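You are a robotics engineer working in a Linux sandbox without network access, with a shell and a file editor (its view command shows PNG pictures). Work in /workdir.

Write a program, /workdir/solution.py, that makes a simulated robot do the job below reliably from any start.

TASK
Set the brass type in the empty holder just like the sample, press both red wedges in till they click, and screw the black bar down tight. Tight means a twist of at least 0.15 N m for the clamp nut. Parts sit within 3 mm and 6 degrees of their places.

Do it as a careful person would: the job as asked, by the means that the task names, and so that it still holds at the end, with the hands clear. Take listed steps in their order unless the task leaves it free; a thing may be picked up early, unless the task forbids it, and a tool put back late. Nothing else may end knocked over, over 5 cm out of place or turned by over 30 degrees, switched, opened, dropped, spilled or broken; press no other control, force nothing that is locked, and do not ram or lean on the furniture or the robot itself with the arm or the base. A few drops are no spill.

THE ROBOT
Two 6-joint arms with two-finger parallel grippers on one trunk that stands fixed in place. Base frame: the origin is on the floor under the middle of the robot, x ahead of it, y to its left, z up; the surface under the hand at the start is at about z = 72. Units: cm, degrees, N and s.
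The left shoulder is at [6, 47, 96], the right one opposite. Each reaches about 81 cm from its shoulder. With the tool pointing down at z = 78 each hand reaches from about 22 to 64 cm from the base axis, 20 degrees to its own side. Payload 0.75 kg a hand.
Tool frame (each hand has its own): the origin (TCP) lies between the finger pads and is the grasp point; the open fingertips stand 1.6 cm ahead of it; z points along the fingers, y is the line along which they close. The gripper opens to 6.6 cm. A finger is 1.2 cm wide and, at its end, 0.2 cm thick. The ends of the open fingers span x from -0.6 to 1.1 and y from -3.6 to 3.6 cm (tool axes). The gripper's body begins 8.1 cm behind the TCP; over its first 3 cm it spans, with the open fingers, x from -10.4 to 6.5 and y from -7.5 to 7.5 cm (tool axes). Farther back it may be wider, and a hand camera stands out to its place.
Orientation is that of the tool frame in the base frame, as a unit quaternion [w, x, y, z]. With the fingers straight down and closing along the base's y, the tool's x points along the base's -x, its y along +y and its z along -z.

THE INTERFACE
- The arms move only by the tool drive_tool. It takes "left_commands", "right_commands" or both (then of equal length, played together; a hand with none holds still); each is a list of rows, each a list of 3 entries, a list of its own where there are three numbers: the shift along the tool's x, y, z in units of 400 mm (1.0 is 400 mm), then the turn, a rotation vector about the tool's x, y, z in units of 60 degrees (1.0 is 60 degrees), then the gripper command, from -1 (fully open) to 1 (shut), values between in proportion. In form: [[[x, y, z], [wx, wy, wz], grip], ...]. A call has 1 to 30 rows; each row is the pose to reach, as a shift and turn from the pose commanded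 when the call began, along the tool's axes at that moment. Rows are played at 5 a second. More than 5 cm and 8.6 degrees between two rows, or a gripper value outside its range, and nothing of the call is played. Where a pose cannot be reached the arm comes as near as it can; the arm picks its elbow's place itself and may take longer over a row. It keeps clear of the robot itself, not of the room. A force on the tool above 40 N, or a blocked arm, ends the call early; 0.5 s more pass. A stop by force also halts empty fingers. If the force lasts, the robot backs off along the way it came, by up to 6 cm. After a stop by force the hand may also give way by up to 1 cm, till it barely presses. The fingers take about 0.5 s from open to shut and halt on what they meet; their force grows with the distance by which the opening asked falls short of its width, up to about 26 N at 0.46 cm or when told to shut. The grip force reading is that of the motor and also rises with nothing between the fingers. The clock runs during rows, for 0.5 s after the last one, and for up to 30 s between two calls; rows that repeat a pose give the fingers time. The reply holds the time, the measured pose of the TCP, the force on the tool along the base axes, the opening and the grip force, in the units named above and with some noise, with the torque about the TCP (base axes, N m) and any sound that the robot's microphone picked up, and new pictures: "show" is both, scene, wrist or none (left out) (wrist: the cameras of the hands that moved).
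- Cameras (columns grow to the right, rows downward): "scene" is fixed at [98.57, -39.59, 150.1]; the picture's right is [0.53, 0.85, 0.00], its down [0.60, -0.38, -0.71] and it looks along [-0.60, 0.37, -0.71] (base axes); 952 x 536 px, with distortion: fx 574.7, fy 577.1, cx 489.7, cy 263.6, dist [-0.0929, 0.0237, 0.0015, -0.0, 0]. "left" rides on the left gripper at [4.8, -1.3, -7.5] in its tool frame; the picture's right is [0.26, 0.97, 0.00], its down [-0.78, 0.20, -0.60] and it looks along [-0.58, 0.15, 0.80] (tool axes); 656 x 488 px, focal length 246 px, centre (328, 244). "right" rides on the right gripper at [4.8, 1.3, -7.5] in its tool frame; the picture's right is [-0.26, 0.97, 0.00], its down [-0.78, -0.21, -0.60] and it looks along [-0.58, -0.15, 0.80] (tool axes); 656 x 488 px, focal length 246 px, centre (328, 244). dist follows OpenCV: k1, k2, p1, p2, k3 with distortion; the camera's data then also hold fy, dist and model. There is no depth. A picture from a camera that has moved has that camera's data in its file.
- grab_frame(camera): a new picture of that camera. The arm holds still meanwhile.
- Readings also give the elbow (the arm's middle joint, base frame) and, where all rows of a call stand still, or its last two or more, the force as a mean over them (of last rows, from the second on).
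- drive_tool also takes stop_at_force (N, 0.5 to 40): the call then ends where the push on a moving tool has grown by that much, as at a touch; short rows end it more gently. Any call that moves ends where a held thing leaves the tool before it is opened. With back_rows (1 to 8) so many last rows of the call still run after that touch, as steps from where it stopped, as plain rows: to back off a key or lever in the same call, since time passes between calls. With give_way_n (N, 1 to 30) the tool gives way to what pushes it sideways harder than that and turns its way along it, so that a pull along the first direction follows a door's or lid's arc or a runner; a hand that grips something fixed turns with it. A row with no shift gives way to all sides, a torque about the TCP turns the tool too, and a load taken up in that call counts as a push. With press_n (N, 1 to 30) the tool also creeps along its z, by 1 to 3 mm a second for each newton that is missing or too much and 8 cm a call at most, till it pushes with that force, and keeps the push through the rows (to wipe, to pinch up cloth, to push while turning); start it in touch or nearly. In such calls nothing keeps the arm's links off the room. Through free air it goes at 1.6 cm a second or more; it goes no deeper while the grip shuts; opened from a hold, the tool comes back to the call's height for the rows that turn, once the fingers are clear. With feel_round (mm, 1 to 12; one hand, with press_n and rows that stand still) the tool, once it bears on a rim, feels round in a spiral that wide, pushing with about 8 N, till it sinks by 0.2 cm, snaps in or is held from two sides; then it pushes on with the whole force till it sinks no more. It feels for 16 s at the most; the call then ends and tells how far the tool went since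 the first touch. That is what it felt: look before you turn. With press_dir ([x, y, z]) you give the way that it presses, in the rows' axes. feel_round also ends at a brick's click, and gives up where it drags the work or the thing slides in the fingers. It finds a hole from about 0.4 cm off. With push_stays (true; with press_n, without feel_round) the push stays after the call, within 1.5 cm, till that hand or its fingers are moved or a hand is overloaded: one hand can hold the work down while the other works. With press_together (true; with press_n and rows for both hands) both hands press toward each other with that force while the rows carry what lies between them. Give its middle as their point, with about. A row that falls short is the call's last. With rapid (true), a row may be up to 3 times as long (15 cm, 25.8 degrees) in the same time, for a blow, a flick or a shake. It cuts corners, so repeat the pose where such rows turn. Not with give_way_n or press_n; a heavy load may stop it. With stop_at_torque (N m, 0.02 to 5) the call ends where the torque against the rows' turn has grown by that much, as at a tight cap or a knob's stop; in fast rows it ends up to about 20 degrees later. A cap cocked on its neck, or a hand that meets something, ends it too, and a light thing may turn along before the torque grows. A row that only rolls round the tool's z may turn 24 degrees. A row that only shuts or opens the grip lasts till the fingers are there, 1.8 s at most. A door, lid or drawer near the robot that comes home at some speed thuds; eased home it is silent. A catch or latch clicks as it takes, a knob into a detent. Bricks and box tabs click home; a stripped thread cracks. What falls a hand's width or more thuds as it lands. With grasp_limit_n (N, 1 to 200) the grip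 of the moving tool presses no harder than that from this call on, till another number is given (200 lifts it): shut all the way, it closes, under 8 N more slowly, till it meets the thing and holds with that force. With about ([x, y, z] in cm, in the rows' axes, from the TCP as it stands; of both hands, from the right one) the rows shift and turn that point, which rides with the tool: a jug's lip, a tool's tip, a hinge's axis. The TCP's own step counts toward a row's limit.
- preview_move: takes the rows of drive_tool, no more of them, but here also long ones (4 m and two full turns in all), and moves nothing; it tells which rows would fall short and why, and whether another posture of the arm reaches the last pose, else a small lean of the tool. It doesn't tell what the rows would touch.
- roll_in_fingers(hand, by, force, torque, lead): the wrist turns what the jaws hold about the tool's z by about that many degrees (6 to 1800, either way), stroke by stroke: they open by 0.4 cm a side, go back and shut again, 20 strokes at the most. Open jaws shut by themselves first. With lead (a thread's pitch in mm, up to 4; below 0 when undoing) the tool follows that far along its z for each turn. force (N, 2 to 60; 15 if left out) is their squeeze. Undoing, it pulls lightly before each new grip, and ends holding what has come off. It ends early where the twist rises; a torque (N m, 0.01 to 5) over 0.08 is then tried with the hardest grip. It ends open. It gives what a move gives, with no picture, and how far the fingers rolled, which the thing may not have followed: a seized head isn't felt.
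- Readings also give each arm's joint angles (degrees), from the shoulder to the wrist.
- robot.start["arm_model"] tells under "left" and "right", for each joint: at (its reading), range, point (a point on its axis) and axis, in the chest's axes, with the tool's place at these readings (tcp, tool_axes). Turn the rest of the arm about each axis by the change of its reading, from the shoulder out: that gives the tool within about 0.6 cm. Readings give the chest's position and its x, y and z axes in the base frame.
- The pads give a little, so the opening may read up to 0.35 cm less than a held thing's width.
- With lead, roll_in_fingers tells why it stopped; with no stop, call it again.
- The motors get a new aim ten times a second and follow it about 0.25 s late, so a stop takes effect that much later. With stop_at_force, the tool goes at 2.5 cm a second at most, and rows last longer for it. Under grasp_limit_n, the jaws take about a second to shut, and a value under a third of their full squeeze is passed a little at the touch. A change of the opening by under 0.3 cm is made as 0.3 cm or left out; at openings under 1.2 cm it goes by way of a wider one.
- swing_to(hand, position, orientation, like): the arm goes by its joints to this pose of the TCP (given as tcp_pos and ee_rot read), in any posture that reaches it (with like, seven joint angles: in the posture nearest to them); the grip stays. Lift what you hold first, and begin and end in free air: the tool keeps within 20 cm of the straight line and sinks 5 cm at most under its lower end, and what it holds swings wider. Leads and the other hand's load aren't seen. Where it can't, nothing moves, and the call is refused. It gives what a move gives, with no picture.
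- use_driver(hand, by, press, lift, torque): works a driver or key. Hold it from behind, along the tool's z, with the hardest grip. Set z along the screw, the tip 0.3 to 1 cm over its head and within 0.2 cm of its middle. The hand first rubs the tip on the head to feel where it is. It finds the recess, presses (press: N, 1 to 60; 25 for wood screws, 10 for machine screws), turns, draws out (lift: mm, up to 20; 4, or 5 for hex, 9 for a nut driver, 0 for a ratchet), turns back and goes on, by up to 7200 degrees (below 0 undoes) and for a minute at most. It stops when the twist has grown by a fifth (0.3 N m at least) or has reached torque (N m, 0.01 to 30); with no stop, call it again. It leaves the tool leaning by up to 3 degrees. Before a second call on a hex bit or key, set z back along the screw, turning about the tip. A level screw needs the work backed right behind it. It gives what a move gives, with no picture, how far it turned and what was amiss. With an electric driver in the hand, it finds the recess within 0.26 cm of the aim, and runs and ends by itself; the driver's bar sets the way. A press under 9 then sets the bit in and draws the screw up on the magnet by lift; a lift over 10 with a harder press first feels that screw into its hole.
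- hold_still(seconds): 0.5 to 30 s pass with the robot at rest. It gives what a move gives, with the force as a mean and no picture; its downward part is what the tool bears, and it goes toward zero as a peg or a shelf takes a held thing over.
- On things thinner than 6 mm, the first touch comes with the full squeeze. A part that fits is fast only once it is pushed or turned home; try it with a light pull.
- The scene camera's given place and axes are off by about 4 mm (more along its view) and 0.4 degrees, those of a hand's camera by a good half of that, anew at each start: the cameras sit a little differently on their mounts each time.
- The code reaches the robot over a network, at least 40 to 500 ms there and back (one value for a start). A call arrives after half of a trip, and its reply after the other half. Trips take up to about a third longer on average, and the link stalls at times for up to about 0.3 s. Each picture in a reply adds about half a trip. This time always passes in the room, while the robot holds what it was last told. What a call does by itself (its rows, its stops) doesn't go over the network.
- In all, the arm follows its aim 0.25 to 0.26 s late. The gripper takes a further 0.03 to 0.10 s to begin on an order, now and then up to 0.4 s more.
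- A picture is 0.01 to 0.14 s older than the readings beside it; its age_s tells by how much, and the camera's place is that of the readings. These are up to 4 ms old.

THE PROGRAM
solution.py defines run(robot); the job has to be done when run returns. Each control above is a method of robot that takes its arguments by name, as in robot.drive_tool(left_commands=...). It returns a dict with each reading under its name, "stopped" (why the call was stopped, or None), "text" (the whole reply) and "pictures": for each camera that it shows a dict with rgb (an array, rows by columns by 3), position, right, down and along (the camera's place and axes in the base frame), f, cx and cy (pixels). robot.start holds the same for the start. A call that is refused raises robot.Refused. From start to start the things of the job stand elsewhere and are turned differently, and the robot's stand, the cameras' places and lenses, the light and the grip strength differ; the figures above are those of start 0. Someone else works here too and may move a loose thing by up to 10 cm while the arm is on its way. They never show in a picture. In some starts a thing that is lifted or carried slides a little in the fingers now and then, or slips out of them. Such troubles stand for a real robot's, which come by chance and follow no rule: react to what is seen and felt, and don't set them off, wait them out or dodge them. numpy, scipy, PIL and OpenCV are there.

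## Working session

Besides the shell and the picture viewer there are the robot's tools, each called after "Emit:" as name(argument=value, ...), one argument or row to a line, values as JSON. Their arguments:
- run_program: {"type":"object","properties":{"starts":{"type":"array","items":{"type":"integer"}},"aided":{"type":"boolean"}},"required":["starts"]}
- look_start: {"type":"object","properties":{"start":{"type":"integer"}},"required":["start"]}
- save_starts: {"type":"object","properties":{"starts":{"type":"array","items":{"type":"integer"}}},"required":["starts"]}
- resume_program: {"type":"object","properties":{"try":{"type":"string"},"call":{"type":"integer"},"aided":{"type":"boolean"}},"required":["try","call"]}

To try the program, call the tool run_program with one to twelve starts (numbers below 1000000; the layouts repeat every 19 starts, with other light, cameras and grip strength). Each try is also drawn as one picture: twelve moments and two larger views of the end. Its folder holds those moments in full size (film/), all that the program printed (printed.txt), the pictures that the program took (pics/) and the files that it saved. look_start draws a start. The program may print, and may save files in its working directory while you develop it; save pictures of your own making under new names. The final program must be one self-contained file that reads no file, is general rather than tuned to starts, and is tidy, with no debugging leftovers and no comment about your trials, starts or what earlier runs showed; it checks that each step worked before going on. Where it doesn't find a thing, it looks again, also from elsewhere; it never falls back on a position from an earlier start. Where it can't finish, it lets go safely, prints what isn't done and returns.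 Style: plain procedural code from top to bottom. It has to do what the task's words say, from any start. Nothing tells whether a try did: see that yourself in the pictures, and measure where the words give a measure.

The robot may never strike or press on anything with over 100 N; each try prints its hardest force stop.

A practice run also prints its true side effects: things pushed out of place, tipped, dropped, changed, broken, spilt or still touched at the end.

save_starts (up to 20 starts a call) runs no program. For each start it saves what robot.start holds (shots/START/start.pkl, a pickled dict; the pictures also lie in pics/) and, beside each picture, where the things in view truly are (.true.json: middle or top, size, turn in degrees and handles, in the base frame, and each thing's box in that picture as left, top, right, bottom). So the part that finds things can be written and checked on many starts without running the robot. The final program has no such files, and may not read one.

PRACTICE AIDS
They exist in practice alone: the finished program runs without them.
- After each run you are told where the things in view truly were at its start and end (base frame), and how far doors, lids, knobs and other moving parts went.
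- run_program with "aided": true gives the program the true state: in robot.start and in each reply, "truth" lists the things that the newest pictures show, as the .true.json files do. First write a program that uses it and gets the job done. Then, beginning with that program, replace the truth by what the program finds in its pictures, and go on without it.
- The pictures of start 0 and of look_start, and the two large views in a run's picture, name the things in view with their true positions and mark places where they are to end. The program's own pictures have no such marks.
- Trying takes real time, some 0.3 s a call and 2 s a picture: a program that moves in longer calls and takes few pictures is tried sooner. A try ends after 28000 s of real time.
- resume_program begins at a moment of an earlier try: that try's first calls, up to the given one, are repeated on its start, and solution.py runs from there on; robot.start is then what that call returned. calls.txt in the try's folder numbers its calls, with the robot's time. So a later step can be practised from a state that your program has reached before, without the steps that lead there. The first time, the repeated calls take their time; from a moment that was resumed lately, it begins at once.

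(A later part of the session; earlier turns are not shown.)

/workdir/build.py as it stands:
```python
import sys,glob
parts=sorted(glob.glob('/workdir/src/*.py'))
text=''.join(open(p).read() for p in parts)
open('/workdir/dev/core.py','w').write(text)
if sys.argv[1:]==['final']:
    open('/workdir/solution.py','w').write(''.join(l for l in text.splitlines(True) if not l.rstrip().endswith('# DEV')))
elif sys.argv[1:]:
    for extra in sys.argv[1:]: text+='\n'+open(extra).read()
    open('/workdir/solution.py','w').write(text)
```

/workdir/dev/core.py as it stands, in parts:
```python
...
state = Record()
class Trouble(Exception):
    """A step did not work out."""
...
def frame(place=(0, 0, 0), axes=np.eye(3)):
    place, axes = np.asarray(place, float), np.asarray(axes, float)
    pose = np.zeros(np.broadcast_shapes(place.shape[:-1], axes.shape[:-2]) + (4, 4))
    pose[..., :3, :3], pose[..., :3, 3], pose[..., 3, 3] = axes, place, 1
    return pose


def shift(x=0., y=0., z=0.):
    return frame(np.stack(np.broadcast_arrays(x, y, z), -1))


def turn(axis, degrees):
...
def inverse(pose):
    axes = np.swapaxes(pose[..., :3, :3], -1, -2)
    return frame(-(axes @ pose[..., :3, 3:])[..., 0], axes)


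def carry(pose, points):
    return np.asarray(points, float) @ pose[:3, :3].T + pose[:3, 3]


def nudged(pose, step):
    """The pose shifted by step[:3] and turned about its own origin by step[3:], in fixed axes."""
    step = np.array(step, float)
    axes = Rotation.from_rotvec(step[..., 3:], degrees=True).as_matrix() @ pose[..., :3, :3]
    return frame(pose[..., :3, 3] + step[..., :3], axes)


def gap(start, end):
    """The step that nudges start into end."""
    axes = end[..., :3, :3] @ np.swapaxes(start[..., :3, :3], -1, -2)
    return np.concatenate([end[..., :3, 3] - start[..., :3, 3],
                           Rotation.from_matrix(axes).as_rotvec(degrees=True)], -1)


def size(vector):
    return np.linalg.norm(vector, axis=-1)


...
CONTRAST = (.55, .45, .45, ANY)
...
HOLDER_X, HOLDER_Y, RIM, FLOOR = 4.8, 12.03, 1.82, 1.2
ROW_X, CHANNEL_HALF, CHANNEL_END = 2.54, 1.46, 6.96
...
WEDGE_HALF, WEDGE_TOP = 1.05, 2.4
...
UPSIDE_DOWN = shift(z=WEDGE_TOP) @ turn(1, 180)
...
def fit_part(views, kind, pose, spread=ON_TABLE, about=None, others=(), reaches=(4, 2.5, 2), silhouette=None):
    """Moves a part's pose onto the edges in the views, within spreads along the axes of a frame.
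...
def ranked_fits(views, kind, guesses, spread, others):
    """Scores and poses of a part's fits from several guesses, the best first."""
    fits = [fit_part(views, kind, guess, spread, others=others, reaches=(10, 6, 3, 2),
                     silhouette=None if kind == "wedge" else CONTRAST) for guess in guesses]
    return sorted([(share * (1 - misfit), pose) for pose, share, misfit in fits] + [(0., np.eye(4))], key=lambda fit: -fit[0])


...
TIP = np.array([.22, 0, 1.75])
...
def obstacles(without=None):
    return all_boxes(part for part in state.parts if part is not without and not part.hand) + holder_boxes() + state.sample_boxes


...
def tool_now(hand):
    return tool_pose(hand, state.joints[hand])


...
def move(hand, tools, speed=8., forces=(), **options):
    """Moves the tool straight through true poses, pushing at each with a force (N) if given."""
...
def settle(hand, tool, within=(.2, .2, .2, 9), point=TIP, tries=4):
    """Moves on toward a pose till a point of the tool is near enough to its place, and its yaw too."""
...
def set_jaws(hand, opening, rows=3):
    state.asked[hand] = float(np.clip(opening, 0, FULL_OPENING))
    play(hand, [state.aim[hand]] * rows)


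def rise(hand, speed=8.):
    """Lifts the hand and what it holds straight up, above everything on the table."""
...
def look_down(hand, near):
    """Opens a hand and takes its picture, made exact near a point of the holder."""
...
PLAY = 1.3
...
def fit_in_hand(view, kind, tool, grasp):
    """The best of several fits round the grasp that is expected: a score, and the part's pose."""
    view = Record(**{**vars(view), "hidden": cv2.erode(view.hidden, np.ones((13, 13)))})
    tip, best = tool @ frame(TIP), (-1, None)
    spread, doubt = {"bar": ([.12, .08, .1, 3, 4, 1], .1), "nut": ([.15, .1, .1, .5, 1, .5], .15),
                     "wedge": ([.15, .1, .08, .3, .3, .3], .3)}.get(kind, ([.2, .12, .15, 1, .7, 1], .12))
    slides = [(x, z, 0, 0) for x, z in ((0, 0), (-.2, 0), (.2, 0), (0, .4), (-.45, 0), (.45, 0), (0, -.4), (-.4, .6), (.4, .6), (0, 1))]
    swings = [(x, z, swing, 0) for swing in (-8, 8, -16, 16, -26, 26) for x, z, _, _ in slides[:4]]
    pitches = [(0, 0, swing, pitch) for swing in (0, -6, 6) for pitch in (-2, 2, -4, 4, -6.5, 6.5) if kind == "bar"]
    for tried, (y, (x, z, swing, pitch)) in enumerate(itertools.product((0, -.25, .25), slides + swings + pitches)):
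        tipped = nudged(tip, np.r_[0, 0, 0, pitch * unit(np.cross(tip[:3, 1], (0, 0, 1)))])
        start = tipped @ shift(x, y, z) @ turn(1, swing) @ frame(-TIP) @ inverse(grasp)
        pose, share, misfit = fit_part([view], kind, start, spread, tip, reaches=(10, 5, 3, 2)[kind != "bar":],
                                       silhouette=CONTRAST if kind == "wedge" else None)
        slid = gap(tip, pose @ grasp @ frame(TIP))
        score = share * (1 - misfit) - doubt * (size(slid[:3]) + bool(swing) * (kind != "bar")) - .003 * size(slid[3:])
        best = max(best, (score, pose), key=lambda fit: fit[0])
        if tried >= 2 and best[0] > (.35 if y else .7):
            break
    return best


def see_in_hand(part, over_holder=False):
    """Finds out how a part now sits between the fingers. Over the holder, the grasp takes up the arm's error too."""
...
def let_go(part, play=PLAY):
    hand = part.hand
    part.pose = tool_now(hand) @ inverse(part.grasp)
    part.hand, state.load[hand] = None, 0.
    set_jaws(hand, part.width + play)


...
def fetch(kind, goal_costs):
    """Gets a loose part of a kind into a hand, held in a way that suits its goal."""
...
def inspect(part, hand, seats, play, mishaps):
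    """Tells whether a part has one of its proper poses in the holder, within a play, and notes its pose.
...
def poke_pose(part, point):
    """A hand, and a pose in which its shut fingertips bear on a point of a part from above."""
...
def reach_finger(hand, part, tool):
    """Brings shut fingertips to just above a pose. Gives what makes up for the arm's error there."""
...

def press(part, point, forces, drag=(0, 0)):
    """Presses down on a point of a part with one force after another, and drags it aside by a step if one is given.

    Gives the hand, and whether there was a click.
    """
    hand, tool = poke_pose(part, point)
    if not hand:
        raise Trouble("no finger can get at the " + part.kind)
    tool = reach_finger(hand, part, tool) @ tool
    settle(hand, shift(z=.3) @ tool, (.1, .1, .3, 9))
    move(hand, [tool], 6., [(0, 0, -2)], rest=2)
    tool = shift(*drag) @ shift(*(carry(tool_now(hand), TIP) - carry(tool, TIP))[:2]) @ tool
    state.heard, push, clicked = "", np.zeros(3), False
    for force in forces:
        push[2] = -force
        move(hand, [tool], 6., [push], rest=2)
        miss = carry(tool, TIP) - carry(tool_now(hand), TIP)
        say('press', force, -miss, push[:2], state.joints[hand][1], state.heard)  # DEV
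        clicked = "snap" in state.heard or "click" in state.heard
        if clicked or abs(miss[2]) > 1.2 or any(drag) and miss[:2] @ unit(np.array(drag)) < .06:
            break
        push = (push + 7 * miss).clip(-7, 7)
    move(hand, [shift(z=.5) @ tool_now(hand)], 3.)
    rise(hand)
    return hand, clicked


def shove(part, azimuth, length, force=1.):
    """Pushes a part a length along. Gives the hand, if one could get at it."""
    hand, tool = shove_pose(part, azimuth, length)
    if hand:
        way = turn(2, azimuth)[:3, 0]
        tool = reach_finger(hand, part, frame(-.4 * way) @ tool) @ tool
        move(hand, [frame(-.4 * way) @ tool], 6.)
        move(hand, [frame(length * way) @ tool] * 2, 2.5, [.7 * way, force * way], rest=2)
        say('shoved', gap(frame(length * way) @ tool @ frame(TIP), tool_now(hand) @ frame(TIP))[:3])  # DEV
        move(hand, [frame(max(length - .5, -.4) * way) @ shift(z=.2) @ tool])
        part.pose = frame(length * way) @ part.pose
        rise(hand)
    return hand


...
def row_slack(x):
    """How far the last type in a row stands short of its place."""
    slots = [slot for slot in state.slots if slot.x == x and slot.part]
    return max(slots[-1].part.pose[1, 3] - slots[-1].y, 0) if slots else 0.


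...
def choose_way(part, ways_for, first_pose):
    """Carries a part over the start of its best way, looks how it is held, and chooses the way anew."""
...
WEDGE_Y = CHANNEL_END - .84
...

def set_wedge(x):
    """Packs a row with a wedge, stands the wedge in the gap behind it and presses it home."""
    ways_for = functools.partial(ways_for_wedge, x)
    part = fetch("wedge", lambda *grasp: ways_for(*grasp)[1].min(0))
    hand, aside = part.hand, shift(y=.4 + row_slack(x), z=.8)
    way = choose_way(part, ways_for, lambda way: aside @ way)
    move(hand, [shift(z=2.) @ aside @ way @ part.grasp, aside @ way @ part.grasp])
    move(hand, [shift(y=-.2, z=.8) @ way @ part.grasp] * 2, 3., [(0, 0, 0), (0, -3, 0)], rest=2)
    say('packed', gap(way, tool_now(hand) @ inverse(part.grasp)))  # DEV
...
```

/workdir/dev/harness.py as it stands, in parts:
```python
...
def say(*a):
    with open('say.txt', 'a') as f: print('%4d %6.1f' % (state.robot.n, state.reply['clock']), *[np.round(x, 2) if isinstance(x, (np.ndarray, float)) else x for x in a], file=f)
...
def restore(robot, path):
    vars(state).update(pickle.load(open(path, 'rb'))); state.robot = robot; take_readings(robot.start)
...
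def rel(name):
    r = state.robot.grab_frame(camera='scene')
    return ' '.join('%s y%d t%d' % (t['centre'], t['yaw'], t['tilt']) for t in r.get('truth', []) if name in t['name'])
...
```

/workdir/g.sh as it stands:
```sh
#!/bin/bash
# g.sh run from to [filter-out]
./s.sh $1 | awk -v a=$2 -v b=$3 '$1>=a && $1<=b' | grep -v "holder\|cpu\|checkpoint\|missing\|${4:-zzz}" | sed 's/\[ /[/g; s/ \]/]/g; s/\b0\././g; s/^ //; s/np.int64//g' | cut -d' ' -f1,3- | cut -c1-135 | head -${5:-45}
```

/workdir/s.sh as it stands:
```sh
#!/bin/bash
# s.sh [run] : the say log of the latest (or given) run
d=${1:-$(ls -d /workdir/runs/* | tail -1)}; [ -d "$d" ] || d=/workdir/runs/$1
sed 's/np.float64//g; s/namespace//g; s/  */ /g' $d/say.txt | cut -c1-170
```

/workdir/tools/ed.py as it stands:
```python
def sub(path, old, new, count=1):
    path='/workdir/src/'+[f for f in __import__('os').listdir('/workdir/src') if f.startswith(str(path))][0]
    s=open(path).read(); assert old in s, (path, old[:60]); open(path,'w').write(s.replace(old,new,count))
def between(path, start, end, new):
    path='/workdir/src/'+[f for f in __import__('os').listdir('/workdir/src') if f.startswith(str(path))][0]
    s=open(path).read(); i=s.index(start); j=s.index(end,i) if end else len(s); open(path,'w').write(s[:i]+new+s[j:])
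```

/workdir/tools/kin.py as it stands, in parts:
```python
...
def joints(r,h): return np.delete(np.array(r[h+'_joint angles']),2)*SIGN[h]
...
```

```bash
cd /workdir/tools; python - <<'E'
from ed import *
between(70,'''def press(part, point, forces, drag=(0, 0)):''','''def shove(part''','''def press(part, point, forces):
    """Presses down on a point of a part with one force after another. Gives the hand, and whether there was a click."""
    hand, tool = poke_pose(part, point)
    if not hand:
        raise Trouble("no finger can get at the " + part.kind)
    tool = reach_finger(hand, part, tool) @ tool
    settle(hand, shift(z=.3) @ tool, (.1, .1, .3, 9))
    state.heard, push, clicked = "", np.zeros(3), False
    for force in forces:
        push[2] = -force
        move(hand, [tool], 6., [push], rest=2)
        miss = carry(tool, TIP) - carry(tool_now(hand), TIP)
        say('press', force, -miss, push[:2], state.joints[hand][1], state.heard)  # DEV
        clicked = "snap" in state.heard or "click" in state.heard
        if clicked or abs(miss[2]) > 1.2:
            break
        push = (push + 5 * miss).clip(-5, 5)
    move(hand, [shift(z=.5) @ tool_now(hand)], 3.)
    rise(hand)
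    return hand, clicked


''')
sub(70,'''        pose, share, misfit = fit_part([view], kind, start, spread, tip, reaches=(10, 5, 3, 2)[kind != "bar":],
                                       silhouette=CONTRAST if kind == "wedge" else None)
''','''        pose, share, misfit = fit_part([view], kind, start, spread, tip, others, (10, 5, 3, 2)[kind != "bar":], silhouette)
''')
sub(70,'''    tip, best = tool @ frame(TIP), (-1, None)
''','''    tip, best = tool @ frame(TIP), (-1, None)
    others, silhouette = (obstacles(), CONTRAST) if kind == "wedge" else ((), None)
''')
between(80,'''def set_wedge(x):''',None,'''def stand_wedge(part, x):
    """Sets the near edge of a held wedge's foot on the floor of its gap, and lets it go."""
    hand = part.hand
    see_in_hand(part, over_holder=True)
    axis, edge = part.pose[:3, 2], np.array([0, -WEDGE_HALF * np.sign(part.pose[0, 1]), 0])
    goal = np.array([x + max(-WEDGE_HALF - .03, .02 - CHANNEL_HALF - (RIM - FLOOR) * axis[0] / axis[2]), WEDGE_Y, FLOOR])
    tool, edge = frame(goal - carry(part.pose, edge)) @ tool_now(hand), carry(inverse(part.grasp), edge)
    for _ in range(5):
        move(hand, [frame(.15 * axis) @ tool], 3.)
        settle(hand, frame(.1 * axis) @ tool, (.07, .15, .15, 9), edge)
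        move(hand, [frame(-.1 * axis) @ tool_now(hand)], 3., [-2 * axis])
        miss = carry(tool_now(hand), edge) - goal
        say('lowered', miss, axis)  # DEV
        if abs(miss[0]) < .11 and miss[2] < .2:
            break
    let_go(part)


def set_wedge(x):
    """Packs a row with a wedge, stands the wedge in the gap behind it and presses it home."""
    ways_for = functools.partial(ways_for_wedge, x)
    part = fetch("wedge", lambda *grasp: ways_for(*grasp)[1].min(0))
    hand, aside = part.hand, shift(y=.4 + row_slack(x), z=.8)
    way = choose_way(part, ways_for, lambda way: aside @ way)
    move(hand, [shift(z=2.) @ aside @ way @ part.grasp, aside @ way @ part.grasp])
    move(hand, [shift(y=-.2, z=.8) @ way @ part.grasp] * 2, 3., [(0, 0, 0), (0, -3, 0)], rest=2)
    say('packed', gap(way, tool_now(hand) @ inverse(part.grasp)))  # DEV
    touch = np.clip(gap(way, tool_now(hand) @ inverse(part.grasp))[1], -.3, .1)
    for back in (.15, .35, -.05, .5):
        tool = shift(y=touch + back) @ way @ part.grasp
        move(hand, [shift(z=.8) @ tool, tool], 3.)
        if gap(tool, tool_now(hand))[2] < .35:
            break
    seat = shift(x, WEDGE_Y, FLOOR) @ turn(2, 90 * np.sign(way[1, 0]))
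    seats, play = [shift(step) @ seat for step in (0, -.3, .3)], (.2, .1, .08, 2, 2, 4)
    for tries_left in range(5, -1, -1):
        stand_wedge(part, x)
        released = tool_now(hand)
        rise(hand)
        score, pose = ranked_fits([look_down(hand, seat[:3, 3])], "wedge", seats, play, obstacles(part))[0]
        part.pose = pose if score > .3 else seat
        miss = carry(part.pose, (0, 0, WEDGE_TOP)) - carry(seat, (0, 0, WEDGE_TOP))
        say('centred', score, miss, gap(part.pose, seat)[5], DEBUG())  # DEV
        if size(miss[:2]) < .14 and abs(gap(part.pose, seat)[5]) < 3 and not FORCE() or not tries_left:
            break
        state.asked[hand] = part.width + PLAY
        move(hand, [shift(z=2.) @ released, released])
        settle(hand, released, (.12, .2, .2, 9))
        set_jaws(hand, 0.)
        part.hand = hand
    mishaps = [nudged(seat, (0, y, z, lean, 0, 0)) @ flip for flip in (np.eye(4), UPSIDE_DOWN)
               for y, z, lean in ((0, 0, 0), (.5, .6, 18), (.4, .6, 0), (-.2, .3, -18))]
    for _ in range(2):
        hand, part.placed = press(part, carry(part.pose, (0, 0, WEDGE_TOP)), (3, 7, 11, 15, 18, 21, 24, 26, 28))
        if part.placed or not inspect(part, hand, seats, play, mishaps):
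            break
    if not part.placed:
        part.up = np.zeros(3)
        raise Trouble("the wedge did not click")
    part.pose = seat
    for slot in state.slots:
        if slot.x == x:
            slot.part.pose[1, 3] = slot.y
''')
E
cd ..; cat > dev/e13.py <<'E'
def DEBUG(): return ' '.join(s for s in rel('wedge').replace('] y','|y').replace(' [',';[').split(';') if s[1]=='6' or s[1:3] in('59','58'))
def FORCE(): return True
def main(robot):
    restore(robot, '/workdir/runs/039_start41/cp_s13.pkl')
    set_wedge(ROW_X)
E
python build.py dev/harness.py dev/e13.py; ./s.sh 039_start41 | grep "STEP 13"; ./g.sh 039_start37 330 400 "settled\|press [0-9]* .* $" 22
```

```text
 316 713.2 STEP 13 pressing a wedge in
336 plan wedge left 8.8 [-10.17 -3.84 .8 -73.44 66.57 73.35] tilt 45.06 w 2.1 False
344 in hand wedge .79 2.0 [-.07 -.05 .03 -.01 -.08 .16]
344 way 4 [2.33 6.12 1.83 18.82 -18.82 -88.56] 6.45
346 packed [-.13 -.22 .97 .14 .14 -.26]
348 lowered .15 [-.02 . -.19 .46 -.18 -.29]
353 centred .24 [. .] .0
353 finger left 2.32 tilt 45.0 [-39.56 61.37 55.65 -13.45 15.82 -45.7]
372 inspected wedge .27 [-.29 .04 .] .64 [.4 .1 .3 1.7 -17.8 3.4]
375 inspected wedge .45 [.4 .07 .15] .66 [.4 .1 .3 1.7 -18.2 3.7]
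375 finger left 2.01 tilt 45.0 [-39.75 60.96 56.35 -13.33 15.57 -45.96]
393 inspected wedge .29 [-.27 .07 .01] .62 [.4 .1 .3 2. -17.3 2.8]
396 inspected wedge .34 [.16 .1 .06] .55 [.5 .1 .3 1.5 -19.7 3.3]
398 inspected wedge .34 [.28 .04 .08] .59 [.5 . .2 1.4 -19.7 3.7]
398 TROUBLE the wedge did not click
400 shove options 126
400 shove options 1477
400 finger left 6.88 tilt 37.5 [-41.63 63.14 51.94 -5.62 24.93 -84.66]
```

```bash
cd /workdir; ls; wc -l src/*; cat dev/e13.py; cat build.py
```

```text
build.py
dev
f.sh
g.sh
pics
runs
s.sh
shots
solution.py
src
start0
t.sh
tools
v
    85 src/10_geometry.py
   171 src/20_arm.py
   161 src/30_camera.py
   189 src/40_calibrate.py
   382 src/50_parts.py
   316 src/60_moves.py
   463 src/70_grasp.py
   227 src/80_rows.py
   117 src/90_clamp.py
    91 src/95_job.py
  2202 total
def DEBUG(): return ' '.join(s for s in rel('wedge').replace('] y','|y').replace(' [',';[').split(';') if s[1]=='6' or s[1:3] in('59','58'))
def FORCE(): return True
def main(robot):
    restore(robot, '/workdir/runs/039_start41/cp_s13.pkl')
    set_wedge(ROW_X)
import sys,glob
parts=sorted(glob.glob('/workdir/src/*.py'))
text=''.join(open(p).read() for p in parts)
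open('/workdir/dev/core.py','w').write(text)
if sys.argv[1:]==['final']:
    open('/workdir/solution.py','w').write(''.join(l for l in text.splitlines(True) if not l.rstrip().endswith('# DEV')))
elif sys.argv[1:]:
    for extra in sys.argv[1:]: text+='\n'+open(extra).read()
    open('/workdir/solution.py','w').write(text)
```

```bash
cd /workdir; cat src/80*
```

```text
# ---------------------------------------------------------------- the rows of type

def read_sample():
    """The places of all types in the holder, row by row, as the sample shows them. A row is read whole from one picture."""
    rows, views, (x, y, _) = {ROW_X: None, -ROW_X: None}, [], state.sample[:3, 3]
    for _ in range(8):
        points = carry(state.sample, np.vstack([grid(row_x, row_x, -7, 6, FLOOR + GLYPH_TOP, 1)[0] for row_x in rows if not rows[row_x]]))
        views.append(look(points, np.ones(len(points)), 20, lambda eyes: unlike(views, points.mean(0), eyes).clip(0, .25))[0])
        finds = spot_faces(views[-1], list(GLYPHS), FLOOR, (x - 7, x + 7, y - 11, y + 11))
        for find in finds:
            find.pose = inverse(state.sample) @ find.pose
        for row_x in rows:
            row = sorted((find for find in finds if abs(find.pose[0, 3] - row_x) < 2 and find.match > .8), key=lambda find: find.pose[1, 3])
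            widths = np.array([WIDTH[find.kind] for find in row])
            places = np.cumsum(widths) - widths / 2 - CHANNEL_END
            if abs(2 * CHANNEL_END - widths.sum() - WIDTH["wedge"]) < .6 and np.ptp(places - [find.pose[1, 3] for find in row]) < .45:
                rows[row_x] = [Record(kind=find.kind, x=row_x, y=place, yaw=90 * np.sign(find.pose[1, 0]), part=None)
                               for find, place in zip(row, places)]
        if all(rows.values()):
            return rows[ROW_X] + rows[-ROW_X]
    raise Trouble("the sample could not be read")


def leaning(slot, lean, y, inward=0., lift=0., yaw=None):
    """A type's pose in its channel, tipped over one edge of its foot, which lies by the wall."""
    side = np.sign(lean) or 1
    edge = shift(slot.x + side * (CHANNEL_HALF - .06 - FOOT_TOP * np.sin(np.radians(abs(lean))) - inward), y, FLOOR + lift)
    return edge @ turn(1, lean) @ shift(-side * FOOT_HALF) @ turn(2, slot.yaw if yaw is None else yaw)


def slim_obstacles(x):
    """The obstacles, with the types in one row shortened: fingers may brush along these."""
    return [(pose, half - (0, .2 * (abs(pose[0, 3] - x) < .5 and pose[2, 3] > RIM), 0)) for pose, half in obstacles()]


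def row_slack(x):
    """How far the last type in a row stands short of its place."""
    slots = [slot for slot in state.slots if slot.x == x and slot.part]
    return max(slots[-1].part.pose[1, 3] - slots[-1].y, 0) if slots else 0.


def ways_into_row(slot, hand, tools, widths):
    """Ways to bring a type into its row, and what each costs with each grasp.

    Held across the row, a type is slid home in the hand. Otherwise it is let go short of its place.
    """
    boxes, across, along = obstacles(), abs(tools[:, 1, 1]) > .95, abs(tools[:, 0, 1]) > .95
    free = slot.y + row_slack(slot.x)
    room = CHANNEL_END - .15 - free - WIDTH[slot.kind] / 2
    ways, costs = [], []
    for yaw, lean, ahead in itertools.product((slot.yaw, -slot.yaw)[:1 + (slot.kind == "flower")], (-16, -24, 16), (.6, 1.3)):
        start = free + min(ahead, room)
        entry = pose_costs(hand, leaning(slot, lean, start, .6, .3, yaw) @ tools, widths, boxes) + ahead
        for rest, short in itertools.product(np.sign(lean) * np.array([0, 5, 9]), (0, start - slot.y)):
            some = np.flatnonzero(np.isfinite(entry) & (across | (short > 0)))
            some = some[joint_room(joints_for(hand, leaning(slot, rest, start, yaw=yaw) @ tools[some])) > 1]
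            last = leaning(slot, rest, slot.y + short, yaw=yaw) @ tools[some]
            cost = np.full(len(tools), np.inf)
            cost[some] = entry[some] / 2 + abs(rest) / 8 + 3 * (short > 0) + 5 * along[some] + (
                pose_costs(hand, last, widths[some] + .5, boxes, 0) if short else pose_costs(hand, last, widths[some], slim_obstacles(slot.x), 0)) / 2
            ways.append(Record(yaw=yaw, lean=lean, start=start, rest=rest, short=short))
            costs.append(cost)
    return ways, np.array(costs)


def choose_way(part, ways_for, first_pose):
    """Carries a part over the start of its best way, looks how it is held, and chooses the way anew."""
    ways, costs = ways_for(part.hand, part.grasp[None], np.array([part.width]))
    way = ways[costs.argmin()]
    hover(part.hand, first_pose(way) @ part.grasp)
    see_in_hand(part, over_holder=True)
    ways, costs = ways_for(part.hand, part.grasp[None], np.array([part.width]))
    say('way', costs.argmin(), way if isinstance(way, Record) else gap(np.eye(4), ways[costs.argmin()]), float(costs.min()))  # DEV
    return ways[costs.argmin()] if np.isfinite(costs.min()) else way


def inspect_type(slot, part, hand):
    """Makes sure that a type stands flat in its channel, the right way round, and notes where."""
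    y, yaw = part.pose[1, 3], 90 * np.sign(part.pose[1, 0])
    seats = [leaning(slot, 0, y + step, .06, yaw=yaw) for step in (0, .5, -.5, 1., 1.6)]
    mishaps = [leaning(slot, lean, y + step, .3, yaw=yaw) for lean in (-14, 14) for step in (0, .6)]
    mishaps += [seats[0] @ turn(2, 180)] * (part.kind not in ("flower", "S")) + [shift(x, 0, RIM - FLOOR) @ seats[0] for x in (-.4, .4)]
    part.placed = inspect(part, hand, seats, (.06, .4, .03, .5, .5, 1.2), mishaps)
    slot.part = part if part.placed else None
    if not part.placed:
        raise Trouble("the " + part.kind + " does not stand flat in its row")
    part.pose = leaning(slot, 0, part.pose[1, 3], yaw=yaw)


def check_rows():
    """Looks whether the types that were set still stand in their rows; any that does not is to be set anew."""
    slots = [slot for slot in state.slots if slot.part]
    for _ in range(2):
        if slots:
            view = look(np.array([carry(slot.part.pose, (0, 0, GLYPH_TOP)) for slot in slots]), np.ones(len(slots)), 19)[0]
            sight_holder(view, (0, 0, RIM))
            for find in spot_faces(view, list(GLYPHS), FLOOR, (-6, 6, -10, 10)):
                slots = [slot for slot in slots if slot.kind != find.kind or size(middle(slot.part) - middle(find)) > .5]
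    say('rows in doubt', *[slot.kind for slot in slots])  # DEV
    for slot in slots:
        inspect_type(slot, slot.part, look(middle(slot.part)[None], np.ones(1), 16)[0].hand)


def fill_rows(count):
    """Makes sure that the first so many places are filled."""
    if state.rows_in_doubt:
        check_rows()
    state.rows_in_doubt = True
    for slot in state.slots[:count]:
        if not slot.part or slot is state.slots[count - 1]:
            set_type(slot)
    state.rows_in_doubt = False


def set_type(slot):
    ways_for = functools.partial(ways_into_row, slot)
    if not slot.part:
        part = fetch(slot.kind, lambda *grasp: ways_for(*grasp)[1].min(0))
        hand = part.hand
        way = choose_way(part, ways_for, lambda way: leaning(slot, way.lean, way.start, .6, .35, way.yaw))
        side = np.sign(way.lean)
        entry = leaning(slot, way.lean, way.start, .6, .35, way.yaw) @ part.grasp
        move(hand, [shift(z=2.) @ entry, entry])
        poses = [leaning(slot, way.lean, way.start, 0, .3, way.yaw), leaning(slot, way.lean, way.start, yaw=way.yaw),
                 leaning(slot, way.rest, way.start, yaw=way.yaw)]
        move(hand, [pose @ part.grasp for pose in poses], 4., [(2 * side, 0, 0), (2 * side, 0, -3), (side, 0, -3)])
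        say('down', gap(poses[-1], tool_now(hand) @ inverse(part.grasp)), state.opening[hand], state.joints[hand][1])  # DEV
        last = leaning(slot, way.rest, slot.y + way.short, yaw=way.yaw)
        if not way.short:
            move(hand, [last @ part.grasp] * 2, 4., [(0, 0, 0), (0, -4, -1)], rest=2)
            say('slid', gap(last, tool_now(hand) @ inverse(part.grasp)))  # DEV
        move(hand, [tool_now(hand)], 4., [(0, 0, -.5) if way.short else (0, -1, -.5)], rest=0)
        let_go(part, .6 if way.short else PLAY)
        part.pose = leaning(slot, 0, part.pose[1, 3], yaw=way.yaw)
        rise(hand)
        inspect_type(slot, part, hand)
    for _ in range(2):
        if row_slack(slot.x) > .35:
            hand = shove(slot.part, -90, row_slack(slot.x), 2.)
            if hand:
                inspect_type(slot, slot.part, hand)
    for other in state.slots:
        if other.part and other.x == slot.x:
            other.part.pose[1, 3] = min(other.part.pose[1, 3], other.y + row_slack(slot.x))


# ---------------------------------------------------------------- the wedges

WEDGE_Y = CHANNEL_END - .84


def ways_for_wedge(x, hand, tools, widths):
    """Poses in which a wedge, held across the row, is let go in its gap, and what each costs with each grasp."""
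    boxes = obstacles() + [box(shift(x, WEDGE_Y - 1, FLOOR), (-1.5, -2, 1), (1.5, .15, BODY_TOP))]
    ways, costs, across = [], [], np.flatnonzero(abs(tools[:, 1, 1]) > .95)
    for yaw, lean in itertools.product((-90, 90), range(0, -31, -6)):
        ways.append(shift(x - WEDGE_HALF + lean / 200, WEDGE_Y, FLOOR + .2) @ turn(1, lean) @ shift(WEDGE_HALF) @ turn(2, yaw))
        costs.append(np.full(len(tools), np.inf))
        costs[-1][across] = abs(lean) / 6 + pose_costs(hand, ways[-1] @ tools[across], widths[across] + .4, boxes, 0)
    return ways, np.array(costs)


def stand_wedge(part, x):
    """Sets the near edge of a held wedge's foot on the floor of its gap, and lets it go."""
    hand = part.hand
    see_in_hand(part, over_holder=True)
    axis, edge = part.pose[:3, 2], np.array([0, -WEDGE_HALF * np.sign(part.pose[0, 1]), 0])
    goal = np.array([x + max(-WEDGE_HALF - .03, .02 - CHANNEL_HALF - (RIM - FLOOR) * axis[0] / axis[2]), WEDGE_Y, FLOOR])
    tool, edge = frame(goal - carry(part.pose, edge)) @ tool_now(hand), carry(inverse(part.grasp), edge)
    for _ in range(5):
        move(hand, [frame(.15 * axis) @ tool], 3.)
        settle(hand, frame(.1 * axis) @ tool, (.07, .15, .15, 9), edge)
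        move(hand, [frame(-.1 * axis) @ tool_now(hand)], 3., [-2 * axis])
        miss = carry(tool_now(hand), edge) - goal
        say('lowered', miss, axis)  # DEV
        if abs(miss[0]) < .11 and miss[2] < .2:
            break
    let_go(part)


def set_wedge(x):
    """Packs a row with a wedge, stands the wedge in the gap behind it and presses it home."""
    ways_for = functools.partial(ways_for_wedge, x)
    part = fetch("wedge", lambda *grasp: ways_for(*grasp)[1].min(0))
    hand, aside = part.hand, shift(y=.4 + row_slack(x), z=.8)
    way = choose_way(part, ways_for, lambda way: aside @ way)
    move(hand, [shift(z=2.) @ aside @ way @ part.grasp, aside @ way @ part.grasp])
    move(hand, [shift(y=-.2, z=.8) @ way @ part.grasp] * 2, 3., [(0, 0, 0), (0, -3, 0)], rest=2)
    say('packed', gap(way, tool_now(hand) @ inverse(part.grasp)))  # DEV
    touch = np.clip(gap(way, tool_now(hand) @ inverse(part.grasp))[1], -.3, .1)
    for back in (.15, .35, -.05, .5):
        tool = shift(y=touch + back) @ way @ part.grasp
        move(hand, [shift(z=.8) @ tool, tool], 3.)
        if gap(tool, tool_now(hand))[2] < .35:
            break
    seat = shift(x, WEDGE_Y, FLOOR) @ turn(2, 90 * np.sign(way[1, 0]))
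    seats, play = [shift(step) @ seat for step in (0, -.3, .3)], (.2, .1, .08, 2, 2, 4)
    for tries_left in range(5, -1, -1):
        stand_wedge(part, x)
        released = tool_now(hand)
        rise(hand)
        score, pose = ranked_fits([look_down(hand, seat[:3, 3])], "wedge", seats, play, obstacles(part))[0]
        part.pose = pose if score > .3 else seat
        miss = carry(part.pose, (0, 0, WEDGE_TOP)) - carry(seat, (0, 0, WEDGE_TOP))
        say('centred', score, miss, gap(part.pose, seat)[5], DEBUG())  # DEV
        if size(miss[:2]) < .14 and abs(gap(part.pose, seat)[5]) < 3 and not FORCE() or not tries_left:
            break
        state.asked[hand] = part.width + PLAY
        move(hand, [shift(z=2.) @ released, released])
        settle(hand, released, (.12, .2, .2, 9))
        set_jaws(hand, 0.)
        part.hand = hand
    mishaps = [nudged(seat, (0, y, z, lean, 0, 0)) @ flip for flip in (np.eye(4), UPSIDE_DOWN)
               for y, z, lean in ((0, 0, 0), (.5, .6, 18), (.4, .6, 0), (-.2, .3, -18))]
    for _ in range(2):
        hand, part.placed = press(part, carry(part.pose, (0, 0, WEDGE_TOP)), (3, 7, 11, 15, 18, 21, 24, 26, 28))
        if part.placed or not inspect(part, hand, seats, play, mishaps):
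            break
    if not part.placed:
        part.up = np.zeros(3)
        raise Trouble("the wedge did not click")
    part.pose = seat
    for slot in state.slots:
        if slot.x == x:
            slot.part.pose[1, 3] = slot.y
```

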